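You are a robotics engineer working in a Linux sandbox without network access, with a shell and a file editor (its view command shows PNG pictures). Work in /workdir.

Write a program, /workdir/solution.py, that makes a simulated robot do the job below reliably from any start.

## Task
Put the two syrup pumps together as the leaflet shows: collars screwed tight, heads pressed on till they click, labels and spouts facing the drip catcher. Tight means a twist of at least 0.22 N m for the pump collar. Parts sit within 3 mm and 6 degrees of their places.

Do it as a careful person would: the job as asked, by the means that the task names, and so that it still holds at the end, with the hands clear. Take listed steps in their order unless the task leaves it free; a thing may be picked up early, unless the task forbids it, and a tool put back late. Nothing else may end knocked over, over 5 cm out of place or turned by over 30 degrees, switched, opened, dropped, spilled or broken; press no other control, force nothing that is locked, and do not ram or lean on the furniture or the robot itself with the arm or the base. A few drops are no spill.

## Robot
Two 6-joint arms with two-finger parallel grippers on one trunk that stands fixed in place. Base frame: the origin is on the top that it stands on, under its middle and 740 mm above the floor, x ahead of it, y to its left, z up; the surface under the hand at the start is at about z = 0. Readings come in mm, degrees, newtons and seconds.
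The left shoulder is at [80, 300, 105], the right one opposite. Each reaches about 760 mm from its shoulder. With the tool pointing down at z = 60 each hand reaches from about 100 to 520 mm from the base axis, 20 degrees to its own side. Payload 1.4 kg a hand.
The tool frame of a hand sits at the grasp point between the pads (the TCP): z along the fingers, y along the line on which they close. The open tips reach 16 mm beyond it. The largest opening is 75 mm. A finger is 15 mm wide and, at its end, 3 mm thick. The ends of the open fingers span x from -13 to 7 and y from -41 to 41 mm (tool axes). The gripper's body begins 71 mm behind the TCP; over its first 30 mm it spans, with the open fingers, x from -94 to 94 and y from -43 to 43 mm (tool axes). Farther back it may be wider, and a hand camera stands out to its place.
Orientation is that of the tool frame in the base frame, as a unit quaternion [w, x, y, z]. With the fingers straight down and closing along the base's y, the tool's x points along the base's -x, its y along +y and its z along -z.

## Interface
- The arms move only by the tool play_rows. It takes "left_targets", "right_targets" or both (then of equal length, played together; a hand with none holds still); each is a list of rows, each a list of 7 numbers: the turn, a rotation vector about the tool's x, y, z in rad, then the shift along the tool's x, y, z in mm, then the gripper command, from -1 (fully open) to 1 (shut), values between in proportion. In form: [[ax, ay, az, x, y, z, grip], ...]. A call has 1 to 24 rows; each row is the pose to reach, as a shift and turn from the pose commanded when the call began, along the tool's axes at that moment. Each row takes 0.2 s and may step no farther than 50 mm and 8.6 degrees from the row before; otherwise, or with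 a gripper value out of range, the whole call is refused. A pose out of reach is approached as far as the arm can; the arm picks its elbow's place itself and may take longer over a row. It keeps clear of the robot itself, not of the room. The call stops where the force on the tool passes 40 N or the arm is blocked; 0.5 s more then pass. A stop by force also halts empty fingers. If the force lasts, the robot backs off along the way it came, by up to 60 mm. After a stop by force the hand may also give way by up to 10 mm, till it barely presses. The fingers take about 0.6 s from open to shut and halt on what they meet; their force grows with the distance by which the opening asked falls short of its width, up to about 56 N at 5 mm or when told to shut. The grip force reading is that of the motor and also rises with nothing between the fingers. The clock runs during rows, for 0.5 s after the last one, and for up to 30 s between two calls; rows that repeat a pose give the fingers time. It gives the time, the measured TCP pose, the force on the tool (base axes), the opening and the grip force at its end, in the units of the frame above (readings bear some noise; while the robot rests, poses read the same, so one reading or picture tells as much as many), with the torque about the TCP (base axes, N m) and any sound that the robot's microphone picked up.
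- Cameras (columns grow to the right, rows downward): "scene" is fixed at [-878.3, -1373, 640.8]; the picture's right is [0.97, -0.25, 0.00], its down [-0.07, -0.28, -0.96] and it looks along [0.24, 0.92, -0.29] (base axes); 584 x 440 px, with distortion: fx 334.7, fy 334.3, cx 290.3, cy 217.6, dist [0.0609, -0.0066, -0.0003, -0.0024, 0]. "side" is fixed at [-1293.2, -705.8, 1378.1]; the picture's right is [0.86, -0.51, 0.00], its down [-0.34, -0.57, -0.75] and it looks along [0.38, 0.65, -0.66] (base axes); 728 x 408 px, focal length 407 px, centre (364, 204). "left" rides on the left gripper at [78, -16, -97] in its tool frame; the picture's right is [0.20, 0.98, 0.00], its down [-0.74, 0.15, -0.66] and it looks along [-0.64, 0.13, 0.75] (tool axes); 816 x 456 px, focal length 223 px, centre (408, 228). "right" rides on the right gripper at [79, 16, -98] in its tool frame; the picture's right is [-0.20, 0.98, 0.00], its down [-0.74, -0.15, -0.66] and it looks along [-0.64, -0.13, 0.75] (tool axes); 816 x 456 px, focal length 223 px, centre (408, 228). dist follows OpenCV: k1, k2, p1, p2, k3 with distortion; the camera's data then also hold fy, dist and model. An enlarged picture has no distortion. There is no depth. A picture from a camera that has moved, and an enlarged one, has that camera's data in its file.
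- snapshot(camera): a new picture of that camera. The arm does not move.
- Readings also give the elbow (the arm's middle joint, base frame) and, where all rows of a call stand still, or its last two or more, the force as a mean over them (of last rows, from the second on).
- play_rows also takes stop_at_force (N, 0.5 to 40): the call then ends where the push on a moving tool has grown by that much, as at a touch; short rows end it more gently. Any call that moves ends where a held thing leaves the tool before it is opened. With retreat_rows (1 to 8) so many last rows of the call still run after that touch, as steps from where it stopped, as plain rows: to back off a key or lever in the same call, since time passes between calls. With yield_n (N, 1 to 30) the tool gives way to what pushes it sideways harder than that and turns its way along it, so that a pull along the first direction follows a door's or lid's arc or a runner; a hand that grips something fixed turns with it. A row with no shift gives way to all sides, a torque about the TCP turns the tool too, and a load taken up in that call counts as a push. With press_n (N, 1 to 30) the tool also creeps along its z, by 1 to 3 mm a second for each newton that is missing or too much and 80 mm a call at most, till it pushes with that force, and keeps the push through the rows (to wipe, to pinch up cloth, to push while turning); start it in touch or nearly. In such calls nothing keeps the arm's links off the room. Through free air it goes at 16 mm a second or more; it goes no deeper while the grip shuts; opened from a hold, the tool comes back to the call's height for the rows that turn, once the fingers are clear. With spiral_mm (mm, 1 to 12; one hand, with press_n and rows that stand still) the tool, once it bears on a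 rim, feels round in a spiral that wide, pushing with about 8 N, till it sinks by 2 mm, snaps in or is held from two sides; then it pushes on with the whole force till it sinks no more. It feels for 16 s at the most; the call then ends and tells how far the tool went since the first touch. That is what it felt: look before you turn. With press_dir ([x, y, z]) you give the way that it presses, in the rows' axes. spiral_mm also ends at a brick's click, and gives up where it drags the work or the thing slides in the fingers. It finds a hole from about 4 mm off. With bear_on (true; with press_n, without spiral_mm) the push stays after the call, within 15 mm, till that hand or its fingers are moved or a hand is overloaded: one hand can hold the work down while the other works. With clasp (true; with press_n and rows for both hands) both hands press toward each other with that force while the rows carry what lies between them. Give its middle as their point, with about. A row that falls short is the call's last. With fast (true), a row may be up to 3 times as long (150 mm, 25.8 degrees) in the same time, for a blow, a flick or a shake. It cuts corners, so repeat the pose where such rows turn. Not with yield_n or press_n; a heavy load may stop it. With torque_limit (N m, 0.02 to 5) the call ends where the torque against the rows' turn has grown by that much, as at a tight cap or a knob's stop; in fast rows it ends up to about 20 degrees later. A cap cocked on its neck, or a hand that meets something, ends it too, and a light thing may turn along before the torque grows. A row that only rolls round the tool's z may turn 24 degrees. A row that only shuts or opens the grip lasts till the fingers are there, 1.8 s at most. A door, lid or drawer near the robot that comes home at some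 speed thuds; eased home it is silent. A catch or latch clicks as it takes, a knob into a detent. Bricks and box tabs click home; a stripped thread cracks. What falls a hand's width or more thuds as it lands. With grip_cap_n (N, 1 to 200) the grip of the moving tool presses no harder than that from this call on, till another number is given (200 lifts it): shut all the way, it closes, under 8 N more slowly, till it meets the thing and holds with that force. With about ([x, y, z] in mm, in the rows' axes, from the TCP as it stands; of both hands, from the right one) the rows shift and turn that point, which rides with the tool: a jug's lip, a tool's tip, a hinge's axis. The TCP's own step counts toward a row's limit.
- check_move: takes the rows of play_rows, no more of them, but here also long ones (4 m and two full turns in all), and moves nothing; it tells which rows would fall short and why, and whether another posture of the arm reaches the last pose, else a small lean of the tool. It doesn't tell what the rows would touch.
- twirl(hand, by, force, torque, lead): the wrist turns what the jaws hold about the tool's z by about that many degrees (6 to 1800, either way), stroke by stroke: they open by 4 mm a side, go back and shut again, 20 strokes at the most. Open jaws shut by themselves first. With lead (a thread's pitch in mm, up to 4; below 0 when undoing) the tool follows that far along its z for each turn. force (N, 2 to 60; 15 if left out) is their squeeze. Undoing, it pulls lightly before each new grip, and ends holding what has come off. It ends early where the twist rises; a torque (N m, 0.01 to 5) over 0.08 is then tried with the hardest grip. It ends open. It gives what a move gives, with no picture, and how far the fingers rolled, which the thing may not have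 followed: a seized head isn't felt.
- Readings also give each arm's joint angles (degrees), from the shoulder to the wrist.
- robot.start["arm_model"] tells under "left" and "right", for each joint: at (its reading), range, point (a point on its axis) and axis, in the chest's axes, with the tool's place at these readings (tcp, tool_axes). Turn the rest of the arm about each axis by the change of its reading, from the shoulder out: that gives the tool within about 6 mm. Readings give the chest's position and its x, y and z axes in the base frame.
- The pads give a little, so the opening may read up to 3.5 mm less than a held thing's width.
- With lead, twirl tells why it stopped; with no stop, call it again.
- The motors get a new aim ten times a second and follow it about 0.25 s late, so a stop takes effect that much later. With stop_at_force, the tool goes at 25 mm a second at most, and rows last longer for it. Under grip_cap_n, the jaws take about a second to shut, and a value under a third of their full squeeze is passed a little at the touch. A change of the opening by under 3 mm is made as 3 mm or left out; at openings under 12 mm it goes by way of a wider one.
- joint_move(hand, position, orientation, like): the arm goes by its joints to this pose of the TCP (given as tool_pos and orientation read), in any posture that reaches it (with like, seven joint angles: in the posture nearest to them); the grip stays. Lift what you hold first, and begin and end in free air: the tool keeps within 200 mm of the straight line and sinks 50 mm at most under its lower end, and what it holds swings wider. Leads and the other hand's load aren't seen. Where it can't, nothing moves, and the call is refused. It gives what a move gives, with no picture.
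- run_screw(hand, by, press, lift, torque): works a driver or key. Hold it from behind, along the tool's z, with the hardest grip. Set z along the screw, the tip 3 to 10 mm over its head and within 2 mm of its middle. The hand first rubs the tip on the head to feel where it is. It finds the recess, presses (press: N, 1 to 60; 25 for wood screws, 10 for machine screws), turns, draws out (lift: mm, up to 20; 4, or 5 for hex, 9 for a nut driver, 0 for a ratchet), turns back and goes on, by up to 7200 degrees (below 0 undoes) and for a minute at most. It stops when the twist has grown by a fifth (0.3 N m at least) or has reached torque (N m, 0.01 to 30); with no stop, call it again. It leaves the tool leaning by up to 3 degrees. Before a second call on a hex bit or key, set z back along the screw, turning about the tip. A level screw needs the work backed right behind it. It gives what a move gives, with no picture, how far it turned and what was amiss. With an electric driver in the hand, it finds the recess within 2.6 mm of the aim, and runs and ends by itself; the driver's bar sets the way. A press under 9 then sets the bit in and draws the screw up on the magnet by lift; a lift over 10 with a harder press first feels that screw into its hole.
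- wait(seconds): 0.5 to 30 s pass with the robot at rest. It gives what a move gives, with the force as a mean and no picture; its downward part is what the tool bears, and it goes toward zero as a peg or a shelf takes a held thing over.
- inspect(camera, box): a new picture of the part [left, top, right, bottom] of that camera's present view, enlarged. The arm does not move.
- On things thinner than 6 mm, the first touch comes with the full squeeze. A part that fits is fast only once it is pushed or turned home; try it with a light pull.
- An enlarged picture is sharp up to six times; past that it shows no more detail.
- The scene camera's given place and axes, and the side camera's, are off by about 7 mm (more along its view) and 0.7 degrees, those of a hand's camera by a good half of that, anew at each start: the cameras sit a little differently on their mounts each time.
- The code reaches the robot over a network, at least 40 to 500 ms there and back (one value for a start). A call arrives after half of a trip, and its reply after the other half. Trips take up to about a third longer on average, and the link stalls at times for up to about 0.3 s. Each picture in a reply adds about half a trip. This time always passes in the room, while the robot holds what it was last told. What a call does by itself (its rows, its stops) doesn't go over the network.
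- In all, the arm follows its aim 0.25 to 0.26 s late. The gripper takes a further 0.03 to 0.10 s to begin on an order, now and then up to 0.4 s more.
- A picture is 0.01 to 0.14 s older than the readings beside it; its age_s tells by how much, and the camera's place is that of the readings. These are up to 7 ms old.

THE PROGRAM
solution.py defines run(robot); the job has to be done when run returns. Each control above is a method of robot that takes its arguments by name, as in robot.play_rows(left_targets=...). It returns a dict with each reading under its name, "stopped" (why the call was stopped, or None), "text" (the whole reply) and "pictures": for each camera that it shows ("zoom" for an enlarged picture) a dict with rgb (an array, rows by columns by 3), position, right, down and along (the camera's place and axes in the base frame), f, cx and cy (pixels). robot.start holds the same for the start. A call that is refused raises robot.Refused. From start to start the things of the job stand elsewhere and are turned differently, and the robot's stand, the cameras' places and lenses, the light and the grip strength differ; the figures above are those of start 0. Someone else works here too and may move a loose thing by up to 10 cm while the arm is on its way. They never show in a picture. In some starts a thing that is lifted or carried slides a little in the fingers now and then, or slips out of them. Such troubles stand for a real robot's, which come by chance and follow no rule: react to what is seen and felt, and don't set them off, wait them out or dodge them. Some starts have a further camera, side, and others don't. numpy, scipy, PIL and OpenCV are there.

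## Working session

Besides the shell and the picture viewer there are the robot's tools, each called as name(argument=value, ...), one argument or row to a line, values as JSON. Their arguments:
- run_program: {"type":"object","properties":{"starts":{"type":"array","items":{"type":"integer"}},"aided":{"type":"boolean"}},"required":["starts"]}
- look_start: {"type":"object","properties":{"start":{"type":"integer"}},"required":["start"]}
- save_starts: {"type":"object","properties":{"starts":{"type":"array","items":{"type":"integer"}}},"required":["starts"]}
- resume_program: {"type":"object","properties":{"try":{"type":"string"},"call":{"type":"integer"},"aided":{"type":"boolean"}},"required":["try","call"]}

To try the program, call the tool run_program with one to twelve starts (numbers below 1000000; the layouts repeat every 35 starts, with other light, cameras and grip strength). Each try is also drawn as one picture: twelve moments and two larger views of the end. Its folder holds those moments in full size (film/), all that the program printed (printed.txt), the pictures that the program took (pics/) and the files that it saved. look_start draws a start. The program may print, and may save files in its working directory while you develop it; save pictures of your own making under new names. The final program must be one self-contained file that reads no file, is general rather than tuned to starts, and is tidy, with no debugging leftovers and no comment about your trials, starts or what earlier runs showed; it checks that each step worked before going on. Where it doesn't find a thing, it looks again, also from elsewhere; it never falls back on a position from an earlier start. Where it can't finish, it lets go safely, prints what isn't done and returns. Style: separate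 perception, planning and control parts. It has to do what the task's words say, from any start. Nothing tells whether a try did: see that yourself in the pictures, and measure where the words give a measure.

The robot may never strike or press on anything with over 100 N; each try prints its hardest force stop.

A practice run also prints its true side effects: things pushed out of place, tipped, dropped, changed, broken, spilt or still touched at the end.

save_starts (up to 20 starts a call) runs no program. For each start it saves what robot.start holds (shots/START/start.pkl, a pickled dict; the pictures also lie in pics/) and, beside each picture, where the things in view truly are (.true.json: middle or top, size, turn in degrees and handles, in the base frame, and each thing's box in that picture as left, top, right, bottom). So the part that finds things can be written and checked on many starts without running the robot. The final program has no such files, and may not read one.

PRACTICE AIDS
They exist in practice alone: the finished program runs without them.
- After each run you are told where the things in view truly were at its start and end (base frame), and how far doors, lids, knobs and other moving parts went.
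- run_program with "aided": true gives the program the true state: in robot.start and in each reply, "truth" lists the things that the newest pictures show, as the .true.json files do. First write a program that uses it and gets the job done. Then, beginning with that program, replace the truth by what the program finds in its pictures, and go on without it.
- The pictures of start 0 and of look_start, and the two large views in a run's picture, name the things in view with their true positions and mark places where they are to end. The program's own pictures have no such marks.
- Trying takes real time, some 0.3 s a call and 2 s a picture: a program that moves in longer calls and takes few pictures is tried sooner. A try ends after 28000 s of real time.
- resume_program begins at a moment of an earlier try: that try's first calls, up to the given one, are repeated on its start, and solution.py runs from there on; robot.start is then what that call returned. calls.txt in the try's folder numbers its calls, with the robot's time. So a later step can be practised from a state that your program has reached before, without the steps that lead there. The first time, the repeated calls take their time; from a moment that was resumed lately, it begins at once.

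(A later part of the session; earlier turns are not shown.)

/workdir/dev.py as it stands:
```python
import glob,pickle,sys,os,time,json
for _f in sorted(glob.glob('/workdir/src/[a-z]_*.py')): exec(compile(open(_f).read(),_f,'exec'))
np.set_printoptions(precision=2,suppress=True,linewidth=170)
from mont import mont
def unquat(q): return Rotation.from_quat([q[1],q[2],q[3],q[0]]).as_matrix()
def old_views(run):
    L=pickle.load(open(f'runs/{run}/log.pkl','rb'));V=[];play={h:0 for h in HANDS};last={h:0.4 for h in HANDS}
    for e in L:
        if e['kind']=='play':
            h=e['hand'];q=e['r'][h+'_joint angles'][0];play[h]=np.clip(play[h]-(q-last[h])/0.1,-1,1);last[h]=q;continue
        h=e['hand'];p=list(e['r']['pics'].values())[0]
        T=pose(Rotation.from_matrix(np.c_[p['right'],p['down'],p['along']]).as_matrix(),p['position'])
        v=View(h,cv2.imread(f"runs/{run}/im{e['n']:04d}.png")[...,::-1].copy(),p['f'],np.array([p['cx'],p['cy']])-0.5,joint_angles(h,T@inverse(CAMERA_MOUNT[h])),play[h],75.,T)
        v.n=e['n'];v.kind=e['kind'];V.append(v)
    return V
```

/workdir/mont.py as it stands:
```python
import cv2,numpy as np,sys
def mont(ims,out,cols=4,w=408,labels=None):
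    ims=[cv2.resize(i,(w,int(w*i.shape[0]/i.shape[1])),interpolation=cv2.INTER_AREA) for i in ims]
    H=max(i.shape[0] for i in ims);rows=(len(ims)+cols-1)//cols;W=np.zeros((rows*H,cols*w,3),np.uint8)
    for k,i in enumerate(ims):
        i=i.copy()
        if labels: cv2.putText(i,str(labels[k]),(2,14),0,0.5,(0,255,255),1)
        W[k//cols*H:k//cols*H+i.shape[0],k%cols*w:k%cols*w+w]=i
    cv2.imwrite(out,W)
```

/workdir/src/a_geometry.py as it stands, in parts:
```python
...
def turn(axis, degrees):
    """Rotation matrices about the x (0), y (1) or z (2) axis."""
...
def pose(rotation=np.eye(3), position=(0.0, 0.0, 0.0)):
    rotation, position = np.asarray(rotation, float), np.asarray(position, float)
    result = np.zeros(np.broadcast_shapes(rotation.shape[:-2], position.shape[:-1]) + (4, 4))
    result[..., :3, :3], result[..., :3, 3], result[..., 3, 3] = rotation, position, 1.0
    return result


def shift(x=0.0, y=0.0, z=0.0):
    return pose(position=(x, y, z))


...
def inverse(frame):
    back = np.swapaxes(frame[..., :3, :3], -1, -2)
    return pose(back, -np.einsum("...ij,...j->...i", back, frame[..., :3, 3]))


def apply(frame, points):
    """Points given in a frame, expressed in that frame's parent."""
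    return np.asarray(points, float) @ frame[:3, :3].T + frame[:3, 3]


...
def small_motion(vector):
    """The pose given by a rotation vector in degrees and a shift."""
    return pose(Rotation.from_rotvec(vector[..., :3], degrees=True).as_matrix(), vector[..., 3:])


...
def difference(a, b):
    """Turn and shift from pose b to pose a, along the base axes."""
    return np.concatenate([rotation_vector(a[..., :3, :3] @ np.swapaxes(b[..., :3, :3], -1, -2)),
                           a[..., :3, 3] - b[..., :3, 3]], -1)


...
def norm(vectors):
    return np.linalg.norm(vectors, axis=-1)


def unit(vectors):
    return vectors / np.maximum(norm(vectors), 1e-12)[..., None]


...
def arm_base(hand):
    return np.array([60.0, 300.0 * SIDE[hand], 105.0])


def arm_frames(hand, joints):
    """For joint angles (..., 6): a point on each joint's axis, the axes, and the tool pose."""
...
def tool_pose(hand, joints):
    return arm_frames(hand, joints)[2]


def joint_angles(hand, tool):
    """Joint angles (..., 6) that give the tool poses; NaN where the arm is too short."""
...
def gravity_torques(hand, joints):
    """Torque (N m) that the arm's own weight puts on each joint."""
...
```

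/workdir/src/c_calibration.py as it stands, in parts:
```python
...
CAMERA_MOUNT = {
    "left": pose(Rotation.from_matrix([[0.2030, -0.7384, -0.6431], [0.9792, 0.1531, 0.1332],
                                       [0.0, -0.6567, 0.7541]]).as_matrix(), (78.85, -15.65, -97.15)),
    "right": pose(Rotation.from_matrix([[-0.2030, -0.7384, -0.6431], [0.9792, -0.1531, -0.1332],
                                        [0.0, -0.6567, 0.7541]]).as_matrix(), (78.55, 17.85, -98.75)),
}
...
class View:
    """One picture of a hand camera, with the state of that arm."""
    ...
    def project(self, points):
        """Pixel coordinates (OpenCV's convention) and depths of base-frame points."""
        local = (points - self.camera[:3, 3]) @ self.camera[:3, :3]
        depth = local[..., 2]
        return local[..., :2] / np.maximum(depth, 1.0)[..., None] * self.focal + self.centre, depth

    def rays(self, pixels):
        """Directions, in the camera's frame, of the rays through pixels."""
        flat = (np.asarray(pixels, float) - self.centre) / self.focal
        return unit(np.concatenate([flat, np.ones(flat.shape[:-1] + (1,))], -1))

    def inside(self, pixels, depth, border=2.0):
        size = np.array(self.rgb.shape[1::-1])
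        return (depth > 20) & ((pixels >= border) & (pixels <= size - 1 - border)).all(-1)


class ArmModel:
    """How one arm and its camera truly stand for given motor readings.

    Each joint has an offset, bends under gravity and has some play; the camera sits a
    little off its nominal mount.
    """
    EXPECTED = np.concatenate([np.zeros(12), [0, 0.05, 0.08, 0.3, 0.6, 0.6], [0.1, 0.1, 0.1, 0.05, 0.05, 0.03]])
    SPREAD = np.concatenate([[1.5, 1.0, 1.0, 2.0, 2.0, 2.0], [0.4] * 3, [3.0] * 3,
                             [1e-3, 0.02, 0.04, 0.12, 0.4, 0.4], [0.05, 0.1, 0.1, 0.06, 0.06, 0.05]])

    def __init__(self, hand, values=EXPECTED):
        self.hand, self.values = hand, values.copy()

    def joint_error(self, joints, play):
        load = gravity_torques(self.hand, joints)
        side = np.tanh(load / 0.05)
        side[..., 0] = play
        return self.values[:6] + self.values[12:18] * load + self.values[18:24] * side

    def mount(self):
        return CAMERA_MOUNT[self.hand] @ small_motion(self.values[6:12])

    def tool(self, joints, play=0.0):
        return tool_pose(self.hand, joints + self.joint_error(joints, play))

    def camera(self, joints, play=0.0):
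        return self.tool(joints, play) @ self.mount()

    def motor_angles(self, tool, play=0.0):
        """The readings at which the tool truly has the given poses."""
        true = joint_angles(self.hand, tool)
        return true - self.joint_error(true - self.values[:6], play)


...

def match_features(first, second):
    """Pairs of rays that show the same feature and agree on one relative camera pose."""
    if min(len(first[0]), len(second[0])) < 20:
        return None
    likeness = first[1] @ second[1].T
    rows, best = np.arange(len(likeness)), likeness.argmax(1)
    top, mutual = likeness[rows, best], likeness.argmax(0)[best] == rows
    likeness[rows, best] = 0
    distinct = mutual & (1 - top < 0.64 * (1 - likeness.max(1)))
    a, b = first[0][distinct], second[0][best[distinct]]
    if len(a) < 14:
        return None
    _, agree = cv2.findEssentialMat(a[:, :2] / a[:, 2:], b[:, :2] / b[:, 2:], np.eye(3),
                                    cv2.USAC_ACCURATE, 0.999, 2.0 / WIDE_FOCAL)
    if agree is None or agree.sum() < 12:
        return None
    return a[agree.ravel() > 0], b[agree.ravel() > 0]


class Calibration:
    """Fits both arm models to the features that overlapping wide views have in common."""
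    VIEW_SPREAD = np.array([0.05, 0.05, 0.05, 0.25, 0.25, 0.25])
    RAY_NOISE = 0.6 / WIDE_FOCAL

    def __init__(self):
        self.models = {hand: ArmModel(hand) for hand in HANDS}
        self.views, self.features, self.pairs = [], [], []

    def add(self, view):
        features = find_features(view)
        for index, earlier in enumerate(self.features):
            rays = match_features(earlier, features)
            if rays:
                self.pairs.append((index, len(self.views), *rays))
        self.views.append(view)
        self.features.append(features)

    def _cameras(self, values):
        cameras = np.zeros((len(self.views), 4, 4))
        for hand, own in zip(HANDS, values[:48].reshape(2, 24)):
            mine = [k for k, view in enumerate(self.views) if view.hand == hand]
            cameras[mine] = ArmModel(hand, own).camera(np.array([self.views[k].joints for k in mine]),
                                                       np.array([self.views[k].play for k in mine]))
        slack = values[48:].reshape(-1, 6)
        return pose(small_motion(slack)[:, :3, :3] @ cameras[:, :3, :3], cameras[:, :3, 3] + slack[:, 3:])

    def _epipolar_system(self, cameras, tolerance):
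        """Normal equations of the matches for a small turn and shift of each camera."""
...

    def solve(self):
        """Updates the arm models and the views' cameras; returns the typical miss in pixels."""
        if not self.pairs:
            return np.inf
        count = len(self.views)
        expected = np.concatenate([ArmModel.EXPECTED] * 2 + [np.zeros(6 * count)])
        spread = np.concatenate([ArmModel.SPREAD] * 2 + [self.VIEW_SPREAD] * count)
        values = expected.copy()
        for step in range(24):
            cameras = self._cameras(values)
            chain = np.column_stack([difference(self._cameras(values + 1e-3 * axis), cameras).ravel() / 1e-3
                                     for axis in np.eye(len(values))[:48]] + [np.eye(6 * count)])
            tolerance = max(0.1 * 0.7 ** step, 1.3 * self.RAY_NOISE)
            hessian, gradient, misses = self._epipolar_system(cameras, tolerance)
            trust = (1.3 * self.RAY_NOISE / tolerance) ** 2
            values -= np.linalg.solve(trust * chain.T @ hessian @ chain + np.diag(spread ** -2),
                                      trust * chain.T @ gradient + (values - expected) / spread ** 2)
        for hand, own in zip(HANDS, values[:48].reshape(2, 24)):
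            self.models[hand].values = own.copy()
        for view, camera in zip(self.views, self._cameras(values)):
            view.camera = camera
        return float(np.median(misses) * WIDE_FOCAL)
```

```bash
cd /workdir; cat > t.py <<'E'
exec(open('dev.py').read())
masks={h:cv2.imread(f'pics/mask_{h}.png',0)>0 for h in HANDS}
def hand_mask(v,grow=0): return masks[v.hand]
for run in ('007_start6','007_start1'):
    V=old_views(run);W=[v for v in V if v.kind=='snap'][:44];W=[v for v in W if gravity_torques(v.hand,v.joints)[1]>1.2]
    C=Calibration()
    for v in W: C.add(v)
    for sp in (1,10):
        C.VIEW_SPREAD=np.array([.05,.05,.05,.25,.25,.25])*sp;print(C.solve())
        T=np.array([v.camera for v in W]);_,_,mi=C._epipolar_system(T,1.3*C.RAY_NOISE)
        cross=np.concatenate([[W[i].hand!=W[j].hand]*len(a) for i,j,a,b in C.pairs])
        print('cross',cross.sum(),np.median(mi[cross])*223,np.median(mi[~cross])*223)
        M=np.array([C.models[v.hand].camera(v.joints,v.play) for v in W]);print(difference(T,M).std(0))
        for h in HANDS: print(C.models[h].values)
E
python3 t.py
```

```text
0.09817275944848874
cross 12001 0.12166448892838128 0.09147361506892737
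[0.09 0.05 0.06 0.17 0.19 0.2 ]
[ 1.2  -0.09  0.01 -3.2   0.32 -2.67  0.2   0.25  0.24  2.2   3.29 -2.15  0.    0.05  0.04  0.33  1.34  0.33  0.14  0.1   0.1   0.05  0.03  0.02]
[-0.7  -0.02  0.51 -1.3   0.46 -2.01  0.03  0.02 -0.08 -0.27 -2.26 -1.27  0.    0.03  0.07  0.32 -0.24  0.08  0.1   0.1   0.11  0.05  0.12 -0.05]
0.09387913935295848
cross 12001 0.11273694502354623 0.0885958719951678
[0.15 0.08 0.08 0.39 0.49 0.51]
[ 1.14 -0.15 -0.1  -3.15  0.33 -2.65  0.11  0.22  0.22  2.06  3.15 -1.84  0.    0.05  0.08  0.29  0.67  0.58  0.11  0.1   0.1   0.05  0.05  0.03]
[-0.65 -0.02  0.3  -1.12  0.49 -2.02  0.06  0.03 -0.07 -0.31 -2.52 -0.9   0.    0.05  0.08  0.3   0.52  0.53  0.1   0.1   0.1   0.05  0.05  0.02]
0.09782146910784836
cross 9649 0.10939906271851974 0.0945895540085456
[0.03 0.02 0.05 0.16 0.13 0.09]
[-0.71  0.27 -0.11  0.4  -1.77  0.33  0.01 -0.29 -0.19 -1.5  -0.72 -0.38  0.    0.04  0.03  0.36  0.44  0.54  0.12  0.1   0.1   0.05  0.15  0.01]
[ 0.63  0.37 -0.41 -0.36  1.07 -0.98 -0.33 -0.04  0.01 -1.98 -3.39  3.04  0.    0.04  0.04  0.32  0.61  0.39  0.12  0.1   0.1   0.05  0.1   0.01]
0.09587596697173843
cross 9649 0.10755505044624356 0.09268099142711649
[0.06 0.05 0.08 0.32 0.39 0.39]
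[-0.8  -0.03 -0.03  0.36 -1.69  0.29 -0.02 -0.26 -0.16 -1.46 -0.58 -0.34  0.    0.04  0.07  0.31  0.63  0.59  0.11  0.1   0.1   0.05  0.06  0.03]
[ 0.7   0.26 -0.35 -0.63  0.97 -0.98 -0.32 -0.04  0.   -1.82 -3.41  2.68  0.    0.05  0.07  0.3   0.66  0.57  0.1   0.1   0.1   0.05  0.06  0.02]
```

```bash
cd /workdir; cat > t2.py <<'E'
exec(open('dev.py').read())
masks={h:cv2.imread(f'pics/mask_{h}.png',0)>0 for h in HANDS}
def hand_mask(v,grow=0): return masks[v.hand]
def gn(res,n,it=8):
    p=np.zeros(n)
    for _ in range(it):
        r=res(p);J=np.column_stack([(res(p+1e-4*e)-r)/1e-4 for e in np.eye(n)]);w=1/np.sqrt(1+(r/3)**2)
        p=p-np.linalg.lstsq(J*w[:,None],r*w,rcond=None)[0]
    return p
for run in ('007_start6','007_start1'):
    V=old_views(run);W=[v for v in V if v.kind=='snap'][:44];W=[v for v in W if gravity_torques(v.hand,v.joints)[1]>1.2]
    C=Calibration()
    for v in W: C.add(v)
    C.VIEW_SPREAD=np.array([.05,.05,.05,.25,.25,.25])*20;C.solve()
    T=np.array([v.camera for v in W]);Q=np.array([v.joints for v in W]);PL=np.array([v.play for v in W]);HH=np.array([v.hand for v in W])
    for mode in ('','b','B','l','lB','gB','cB'):
        def res(p,ret=False):
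            out=[]
            for k,h in enumerate(HANDS):
                a=p[7+k*48:7+k*48+48];m=ArmModel(h,ArmModel.EXPECTED+a[:24]);sl=HH==h;q=Q[sl];x=a[24:]
                qt=q+m.joint_error(q,PL[sl])
                if 'g' in mode: qt=qt+x[:6]*(q-[0,0,90,60,90,0])/57.3
                P,A,M=arm_frames(h,qt);M=M@m.mount()
                if 'l' in mode: M[:,:3,3]+=np.einsum('nij,i->nj',unit(np.diff(P[:,:5],axis=1)),x[:4])+np.einsum('nij,i->nj',A[:,[1,4]],x[4:6])
                if 'c' in mode: M=pose(Rotation.from_rotvec(np.einsum('nij,i->nj',np.cross(A[:,:5],A[:,1:]),x[:5]),degrees=True).as_matrix()@M[:,:3,:3],M[:,:3,3])
                if 'b' in mode and k: M=shift(*arm_base(h))@small_motion(x[18:24]*[1,1,0,0,0,0])@shift(*-arm_base(h))@M
                if 'B' in mode and k: M=shift(*arm_base(h))@small_motion(x[18:24])@shift(*-arm_base(h))@M
                M=small_motion(p[:6])@M;M[:,:3,3]*=1+p[6]/100
                out.append(difference(M,T[sl]))
            out=np.vstack(out)
            if ret: return out
            return np.r_[(out/[.04,.04,.04,.3,.3,.3]).ravel(),p[:7]*.1,np.concatenate([np.r_[p[7+k*48:31+k*48]/ArmModel.SPREAD,p[31+k*48:55+k*48]*.5] for k in (0,1)])]
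        x=gn(res,103);o=res(x,True)
        print(run,mode,o.std(0),round((res(x)**2).sum()),x[97:103],x[31:37],x[79:85])
E
python3 t2.py
```

```text
007_start6  [0.15 0.05 0.06 0.47 0.42 0.46] 932 [0. 0. 0. 0. 0. 0.] [-0. -0. -0.  0.  0.  0.] [ 0.  0.  0.  0.  0. -0.]
007_start6 b [0.04 0.03 0.04 0.3  0.26 0.24] 202 [-0.24 -1.16  0.    0.    0.   -0.  ] [ 0.  0. -0. -0.  0. -0.] [-0.  0. -0. -0. -0.  0.]
007_start6 B [0.04 0.03 0.04 0.23 0.22 0.23] 167 [-0.2  -1.14 -0.64  0.24  1.96  0.88] [-0. -0. -0. -0. -0.  0.] [ 0. -0.  0.  0. -0.  0.]
007_start6 l [0.13 0.04 0.07 0.22 0.29 0.32] 682 [0. 0. 0. 0. 0. 0.] [-1.31  1.52  1.27  0.81  0.06  0.04] [2.32 2.01 2.28 1.01 0.65 1.59]
007_start6 lB [0.04 0.02 0.04 0.16 0.2  0.19] 143 [-0.18 -1.18 -0.68  0.26  1.18  0.46] [ 0.2   0.2   0.41  0.56  0.29 -0.07] [-0.53  0.81  1.08  0.37  0.28  1.2 ]
007_start6 gB [0.04 0.02 0.03 0.18 0.2  0.22] 130 [-0.22 -1.14 -0.6   0.23  2.24  0.81] [ 0.02 -0.05 -0.06  0.02 -0.17 -0.02] [-0.13  0.04 -0.05 -0.05 -0.2  -0.02]
007_start6 cB [0.04 0.02 0.03 0.21 0.21 0.21] 148 [-0.19 -1.13 -0.62  0.23  2.23  0.86] [-0.   -0.    0.    0.01  0.06  0.  ] [ 0.01 -0.    0.   -0.04  0.08 -0.  ]
007_start1  [0.03 0.02 0.05 0.3  0.25 0.3 ] 229 [0. 0. 0. 0. 0. 0.] [-0. -0.  0. -0. -0. -0.] [-0.  0.  0. -0.  0. -0.]
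007_start1 b [0.03 0.02 0.05 0.29 0.25 0.28] 218 [ 0.04 -0.11  0.    0.    0.    0.  ] [-0.  0. -0. -0. -0.  0.] [-0.  0.  0.  0. -0.  0.]
007_start1 B [0.03 0.02 0.05 0.25 0.24 0.19] 182 [-0.02 -0.09  0.46 -0.13 -1.43  2.36] [ 0. -0.  0. -0. -0.  0.] [-0. -0.  0. -0. -0. -0.]
007_start1 l [0.03 0.02 0.05 0.24 0.23 0.16] 177 [0. 0. 0. 0. 0. 0.] [ 0.78 -1.23 -0.7  -0.03  0.12 -0.41] [ 0.48 -0.07 -0.32 -0.17 -0.27 -0.29]
007_start1 lB [0.03 0.02 0.05 0.24 0.23 0.16] 169 [-0.02 -0.09  0.46 -0.13 -0.44  0.83] [ 1.02 -0.91 -0.59 -0.01  0.12 -0.34] [ 0.45 -0.19 -0.31 -0.16 -0.23 -0.26]
007_start1 gB [0.03 0.02 0.05 0.24 0.22 0.17] 161 [-0.03 -0.08  0.47 -0.13 -0.62  2.3 ] [ 0.04 -0.24 -0.22 -0.14 -0.1  -0.02] [-0.   -0.05 -0.09 -0.01 -0.03 -0.02]
007_start1 cB [0.03 0.02 0.05 0.25 0.23 0.19] 179 [-0.03 -0.09  0.44 -0.12 -1.41  2.56] [-0.03  0.   -0.   -0.   -0.02  0.  ] [ 0.   -0.    0.    0.05 -0.01  0.  ]
```

```bash
cd /workdir; python3 - <<'E'
s=open('src/c_calibration.py').read()
s=s.replace('''    Each joint has an offset, bends under gravity and has some play; the camera sits a
    little off its nominal mount.
    """
    EXPECTED = np.concatenate([np.zeros(12), [0, 0.05, 0.08, 0.3, 0.6, 0.6], [0.1, 0.1, 0.1, 0.05, 0.05, 0.03]])
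    SPREAD = np.concatenate([[1.5, 1.0, 1.0, 2.0, 2.0, 2.0], [0.4] * 3, [3.0] * 3,
                             [1e-3, 0.02, 0.04, 0.12, 0.4, 0.4], [0.05, 0.1, 0.1, 0.06, 0.06, 0.05]])
''','''    Each joint has an offset, bends under gravity and has some play; the camera sits a
    little off its nominal mount, and so does the arm's base.
    """
    OFFSET, CAMERA, BEND, PLAY, BASE = (slice(6 * k, 6 * k + 6) for k in range(5))
    EXPECTED = np.array([0] * 12 + [0, 0.045, 0.05, 0.33, 0.55, 0.5] + [0.12, 0.15, 0.12, 0.1, 0.1, 0.02] + [0] * 6)
    SPREAD = np.array([1.0, 1.0, 1.0, 2.0, 2.0, 2.0] + [0.4] * 3 + [3.0] * 3 + [1e-3, 0.01, 0.02, 0.06, 0.2, 0.2]
                      + [0.04, 0.01, 0.01, 0.01, 0.05, 0.02] + [0.6, 0.6, 0.01, 1.5, 1.5, 1.5])
''')
s=s.replace('''        side = np.tanh(load / 0.05)
        side[..., 0] = play
        return self.values[:6] + self.values[12:18] * load + self.values[18:24] * side

    def mount(self):
        return CAMERA_MOUNT[self.hand] @ small_motion(self.values[6:12])

    def tool(self, joints, play=0.0):
        return tool_pose(self.hand, joints + self.joint_error(joints, play))
''','''        side = np.tanh(load / [1.0, 0.5, 0.5, 0.05, 0.05, 0.05])
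        side[..., 0] = play
        return self.values[self.OFFSET] + self.values[self.BEND] * load + self.values[self.PLAY] * side

    def mount(self):
        return CAMERA_MOUNT[self.hand] @ small_motion(self.values[self.CAMERA])

    def base(self):
        foot = arm_base(self.hand) * (1, 1, 0)
        return shift(*foot) @ small_motion(self.values[self.BASE]) @ shift(*-foot)

    def tool(self, joints, play=0.0):
        return self.base() @ tool_pose(self.hand, joints + self.joint_error(joints, play))
''')
s=s.replace('''        true = joint_angles(self.hand, tool)
        return true - self.joint_error(true - self.values[:6], play)
''','''        true = joint_angles(self.hand, inverse(self.base()) @ tool)
        return true - self.joint_error(true - self.joint_error(true, play), play)
''')
s=s.replace('''def match_features(''','''def find_lines(view):
    """For each long straight edge: the normal of its plane through the camera, and its length."""
    found = cv2.createLineSegmentDetector().detect(cv2.cvtColor(view.rgb, cv2.COLOR_RGB2GRAY))[0]
    ends = np.zeros((0, 2, 2)) if found is None else found.reshape(-1, 2, 2)
    middle = ends.mean(1).astype(int)
    ends = ends[~hand_mask(view, grow=8)[middle[:, 1], middle[:, 0]]]
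    normals = np.cross(view.rays(ends[:, 0]), view.rays(ends[:, 1]))
    long = norm(normals) > 0.08
    return unit(normals[long]), norm(normals[long])


def match_features(''')
s=s.replace('''    """Fits both arm models to the features that overlapping wide views have in common."""
    VIEW_SPREAD = np.array([0.05, 0.05, 0.05, 0.25, 0.25, 0.25])''','''    """Fits both arm models to features shared by wide views and to the room's upright edges."""
    VIEW_SPREAD = np.array([0.04, 0.04, 0.05, 0.2, 0.2, 0.2])''')
s=s.replace("self.views, self.features, self.pairs = [], [], []","self.views, self.features, self.lines, self.pairs = [], [], [], []")
s=s.replace("        self.features.append(features)\n","        self.features.append(features)\n        self.lines.append(find_lines(view))\n")
s=s.replace("values[:48].reshape(2, 24)","values[:60].reshape(2, 30)").replace("values[48:]","values[60:]").replace("[:48]]","[:60]]")
s=s.replace('''    def solve(self):''','''    def _add_plumb_lines(self, cameras, tolerance, hessian, gradient):
        for index, (normals, lengths) in enumerate(self.lines):
            turned = normals @ cameras[index, :3, :3].T
            rows, noise = np.radians(np.cross(turned, UP)), 0.0006 / np.minimum(lengths, 0.3)
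            weight = 1 / (1 + (turned[:, 2] / np.maximum(noise, tolerance / 3)) ** 2) ** 2 / noise ** 2
            own = slice(6 * index, 6 * index + 3)
            hessian[own, own] += rows.T @ (rows * weight[:, None])
            gradient[own] += rows.T @ (turned[:, 2] * weight)

    def solve(self):''')
s=s.replace('''            trust = (1.3''','''            if tolerance < 0.05:
                self._add_plumb_lines(cameras, max(0.1 * 0.85 ** step, tolerance), hessian, gradient)
            trust = (1.3''').replace("range(24)","range(30)")
open('src/c_calibration.py','w').write(s)
E
cat > t.py <<'E'
exec(open('dev.py').read())
masks={h:cv2.imread(f'pics/mask_{h}.png',0)>0 for h in HANDS}
def hand_mask(v,grow=0): return masks[v.hand]
for run in ('007_start1','007_start6'):
    V=old_views(run);W=[v for v in V if v.kind=='snap'][:44];W=[v for v in W if gravity_torques(v.hand,v.joints)[1]>1.2]
    res=[]
    for sub in (W[0::2],W[1::2],W):
        t=time.time();C=Calibration()
        for v in sub: C.add(v)
        t1=time.time();m=C.solve();print(run,len(C.pairs),sum(len(p[2]) for p in C.pairs),m,t1-t,time.time()-t1)
        res.append(np.array([C.models[v.hand].camera(v.joints,v.play) for v in W]))
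    for h in HANDS: print(C.models[h].values)
    print('slack',difference(np.array([v.camera for v in W]),res[2]).std(0))
    d=difference(res[0],res[1]);print('half vs half',d.mean(0),d.std(0))
    z=np.concatenate([(l[0]@v.camera[:3,:3].T)[:,2] for l,v in zip(C.lines,W)]);print(np.histogram(np.degrees(z),np.arange(-1.1,1.2,.2))[0])
    for v in V:
        if v.kind=='snap':
            v.good=any(v is w for w in W);good=v.good
            cam=v.camera if good else C.models[v.hand].camera(v.joints,v.play)
        v.camera=cam;v.good=good
    pickle.dump(([dict(v.__dict__) for v in V],{h:C.models[h].values for h in HANDS}),open(f'pics/cal_{run}.pkl','wb'))
E
python3 t.py
```

```text
007_start1 153 9844 0.10118320310212606 6.012029647827148 2.33617901802063
007_start1 142 8917 0.09978184470481087 7.008194923400879 2.2439775466918945
007_start1 607 41758 0.09758950912678034 20.40837860107422 4.466988801956177
[-0.73  0.28 -0.33  0.45 -1.76  0.36  0.01 -0.29 -0.19 -1.52 -0.83 -0.43  0.    0.04  0.04  0.33  0.48  0.43  0.12  0.15  0.12  0.1   0.15  0.01  0.09 -0.89  0.   -0.16
  0.73 -0.64]
[ 0.71  0.3  -0.08 -0.72  1.08 -0.97 -0.32 -0.04  0.01 -1.91 -3.69  3.15  0.    0.04  0.04  0.34  0.57  0.42  0.12  0.15  0.12  0.1   0.12  0.01  0.06 -0.97  0.    0.16
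 -0.73  0.64]
slack [0.02 0.02 0.05 0.1  0.1  0.06]
half vs half [-0.03 -0.05  0.04 -0.75  0.01  0.11] [0.04 0.03 0.06 0.25 0.39 0.47]
[ 34  33  71 103 152 274 174  90  64  37  26]
007_start6 161 11532 0.10186071701384408 5.246214389801025 2.2726328372955322
007_start6 146 13579 0.08858637225724153 4.2305989265441895 2.230264663696289
007_start6 633 51539 0.09437285034916112 16.542202472686768 4.789549350738525
[ 1.46 -0.28 -0.16 -3.25  0.23 -2.64  0.22  0.24  0.24  2.04  3.95 -2.62  0.    0.04  0.04  0.31  0.73  0.51  0.13  0.15  0.12  0.1   0.11  0.02  0.17 -0.43 -0.   -0.39
 -0.83  0.4 ]
[-1.13  0.32  0.72 -1.16  0.3  -1.96  0.05  0.02 -0.08 -0.27 -2.25 -1.25  0.    0.04  0.04  0.33  0.52  0.4   0.13  0.15  0.12  0.1   0.11  0.01 -0.03 -1.54 -0.    0.39
  0.83 -0.4 ]
slack [0.03 0.02 0.04 0.07 0.09 0.09]
half vs half [ 0.    0.02  0.1  -0.18  0.5  -0.09] [0.05 0.03 0.04 0.49 0.21 0.17]
[ 44  32  57  88 139 265 154  77  62  33  19]
```

```bash
cd /workdir
cat >> dev.py <<'E'
def cal_views(run):
    D,M=pickle.load(open(f'pics/cal_{run}.pkl','rb'));V=[]
    for d in D:
        v=View(d['hand'],d['rgb'],d['focal'],d['centre'],d['joints'],d['play'],75.,d['camera']);v.n=d['n'];v.kind=d['kind'];v.good=d['good'];V.append(v)
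    return V
def truth0(run):
    L=pickle.load(open(f'runs/{run}/log.pkl','rb'));out={}
    for e in L:
        for t in e['r'].get('truth',[]): out[(t['name'],tuple(t['centre']))]=t
    return list(out.values())
def rectify(v,O,ex,ey,xr,yr,s=8,grid=10,gain=1.6):
    X,Y=np.meshgrid(np.arange(xr[0],xr[1],1/s),np.arange(yr[1],yr[0],-1/s));P=np.array(O)+X[...,None]*ex+Y[...,None]*ey
    uv,_=v.project(P);im=cv2.convertScaleAbs(cv2.remap(v.rgb,uv.astype('f4'),None,cv2.INTER_CUBIC)[...,::-1].copy(),alpha=gain)
    for x in range(int(np.ceil(xr[0]/grid))*grid,int(xr[1]),grid):
        for y in range(int(np.ceil(yr[0]/grid))*grid,int(yr[1])+1,grid): cv2.circle(im,(int((x-xr[0])*s),int((yr[1]-y)*s)),1,(0,255,0) if x and y else (0,0,255),-1)
    return im
def best_views(V,X,n=6,rad=0,key=None):
    c=[]
    for v in V:
        uv,d=v.project(np.array(X,float));r=rad*v.focal/max(d,1)
        if v.kind=='zoom' and v.good and v.inside(uv,d,r+2): c.append((key(v) if key else -v.focal/d,v))
    return [v for _,v in sorted(c,key=lambda a:a[0])[:n]]
E
cat > t.py <<'E'
exec(open('dev.py').read())
ims=[];lab=[]
for run in ('007_start1','007_start6'):
    V=cal_views(run)
    for t in truth0(run):
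        if t['name'] in('pump barrel',) and t['tilt']==85:
            X=np.array(t['centre']);a=turn(2,t['yaw']-90)@[np.sin(np.radians(85.2)),0,np.cos(np.radians(85.2))]
            for v in best_views(V,X,2,45,key=lambda v:abs(unit(X-v.camera[:3,3])@a)):
                d=X-v.camera[:3,3];ey=unit(np.cross(a,d));ims.append(rectify(v,X,a,ey,(-75,75),(-20,20),6,gain=1.3));lab.append((run[-1],v.n,round(unit(d)@a,2),round(norm(d))))
mont(ims,'pics/a.png',2,900,lab)
E
python3 t.py
```

```text
(no output)
```

View /workdir/pics/a.png

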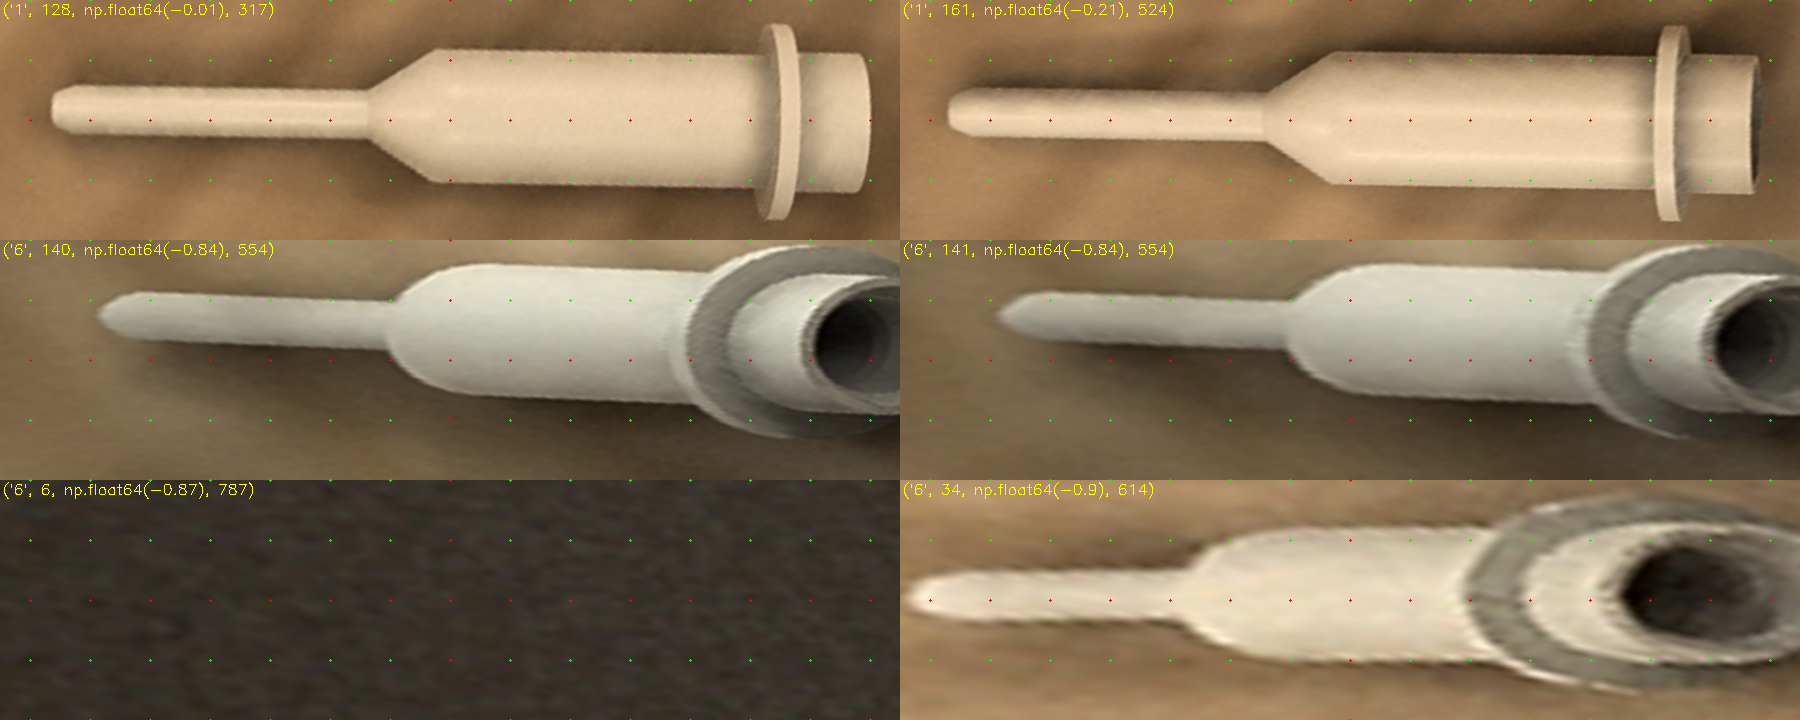

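```bash
cd /workdir; cat > t.py <<'E'
exec(open('dev.py').read())
ims=[];lab=[]
for name,zc,n in (('pump collar',16,3),('pump spring',15,3),('pump head',14,5),('pump plunger',20,3),('pump plunger',66,2),('honey jar',118,3),('brown sugar jar',118,2)):
  c=[]
  for run in ('007_start1','007_start6'):
    V=cal_views(run)
    for t in truth0(run):
        if t['name']==name:
            X=np.array(t['centre']);X[2]=zc
            if name=='pump head': X=X+turn(2,t['yaw'])@[0,22,0]
            for v in best_views(V,X,99,20):
                d=X-v.camera[:3,3];ex=unit(np.cross(d,UP));ey=UP
                sc=v.focal/norm(d)*(1-unit(d)[2]**2)**1.5
                if name=='pump head': ex=turn(2,t['yaw'])@[0,-1,0];sc*=1-(unit(d)@ex)**2
                c.append((sc,v,X*[1,1,0],ex,run,d))
  c.sort(key=lambda a:-a[0])
  for sc,v,X,ex,run,d in c[:n]:
    xr=(-18,62) if name=='pump head' else (-40,40)
    ims.append(rectify(v,X,ex,UP,xr,(zc-30,zc+30),5,gain=2.2 if name in('pump collar','pump head') else 1.4));lab.append(f"{run[-1]} {v.n} el{np.degrees(np.arcsin(-unit(d)[2])):.0f} {norm(d):.0f}")
mont(ims,'pics/a.png',4,400,lab)
E
python3 t.py
```

```text
(no output)
```

View /workdir/pics/a.png

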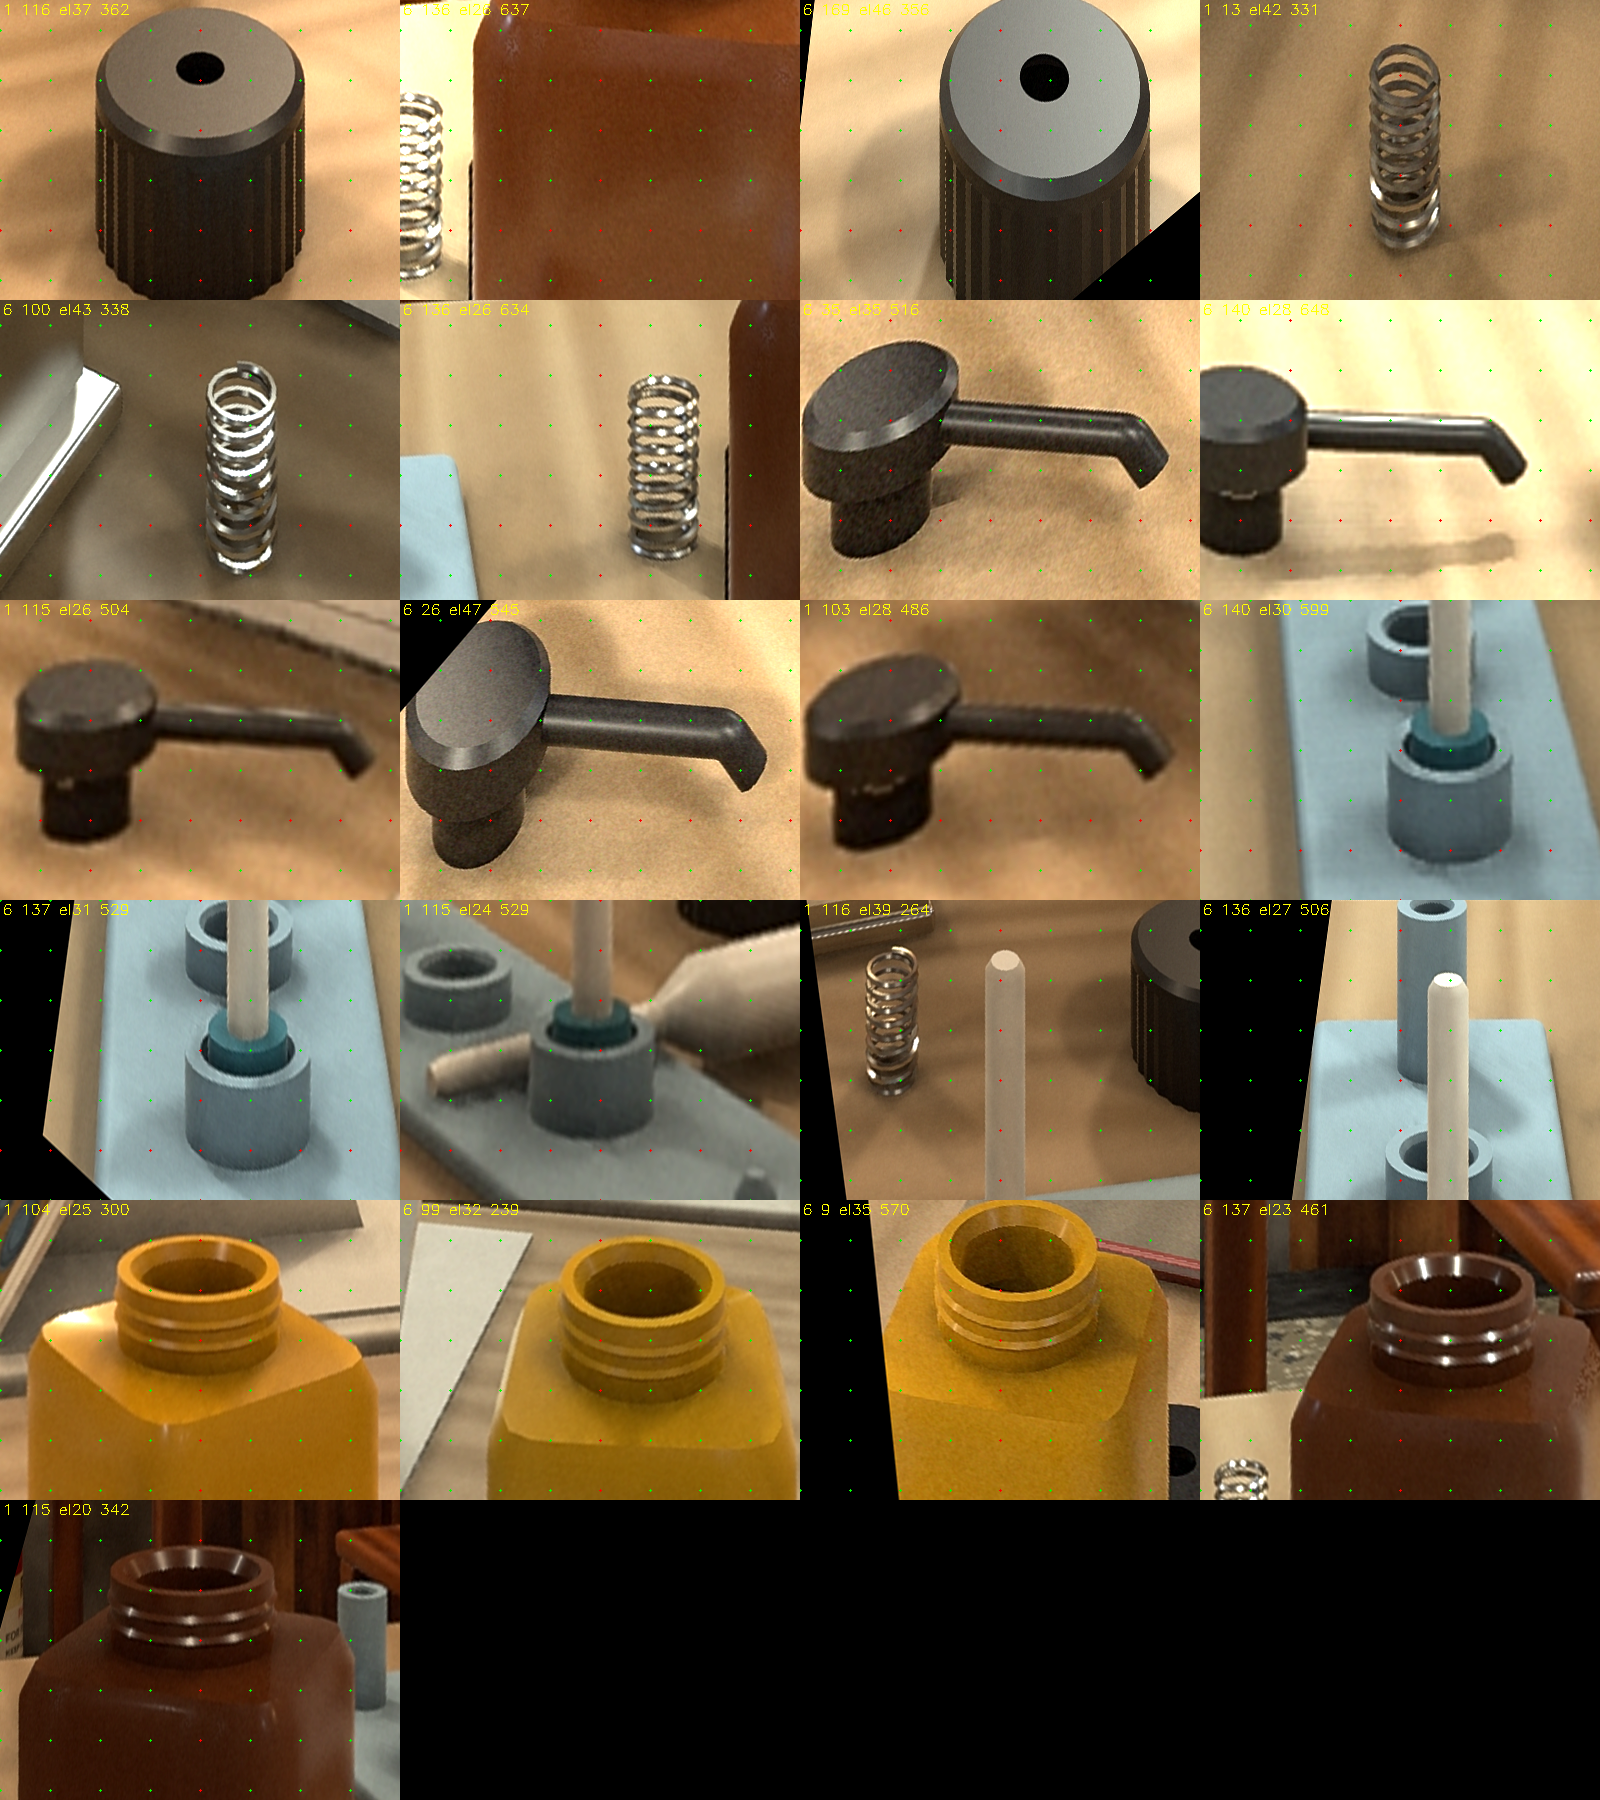

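```bash
cd /workdir; cat > t.py <<'E'
exec(open('dev.py').read())
V=cal_views('007_start1');D,M=pickle.load(open('pics/cal_007_start1.pkl','rb'))
ims=[]
W=[v for v in V if v.kind=='snap' and v.hand=='left']
im=np.median([v.rgb for v in W],0)[...,::-1];im=np.clip(im*2.6,0,255).astype('u1')
v=W[0];v.camera=ArmModel('left',M['left']).mount()
a=cv2.resize(im[170:456,210:590],None,fx=2.4,fy=2.4,interpolation=cv2.INTER_CUBIC)
for x in range(220,590,20):
    for y in range(180,456,20): cv2.circle(a,(int((x-210+.5)*2.4),int((y-170+.5)*2.4)),1,(0,255,0) if x%100 and y%100 else (0,0,255),-1)
ims.append(a)
m=ArmModel('right',M['right']);L=pickle.load(open('runs/007_start1/log.pkl','rb'))
Ts={}
for e in L:
    if e['n'] in(173,176,179): r=e['last'];Ts[e['n']]=m.tool(joint_angles('right',pose(unquat(r['right_orientation']),r['right_tool_pos'])))
for v in V:
    if v.n in Ts:
        T=Ts[v.n];c=apply(inverse(T),v.camera[:3,3]);print(v.n,c)
        if v.n==173: ims.append(rectify(v,apply(T,[0,-40,0]),T[:3,0],T[:3,2],(-160,144),(-200,30),3,20,2.5));ims.append(rectify(v,apply(T,[0,0,0]),T[:3,0],T[:3,2],(-160,144),(-200,30),3,20,2.5))
        if v.n==176: ims.append(rectify(v,apply(T,[0,0,0]),T[:3,1],T[:3,2],(-160,144),(-200,30),3,20,2.5))
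mont(ims,'pics/a.png',2,912)
E
python3 t.py
```

```text
173 [  58.62  453.32 -231.47]
176 [ 451.16  -57.73 -236.51]
179 [-449.33   64.48 -230.88]
```

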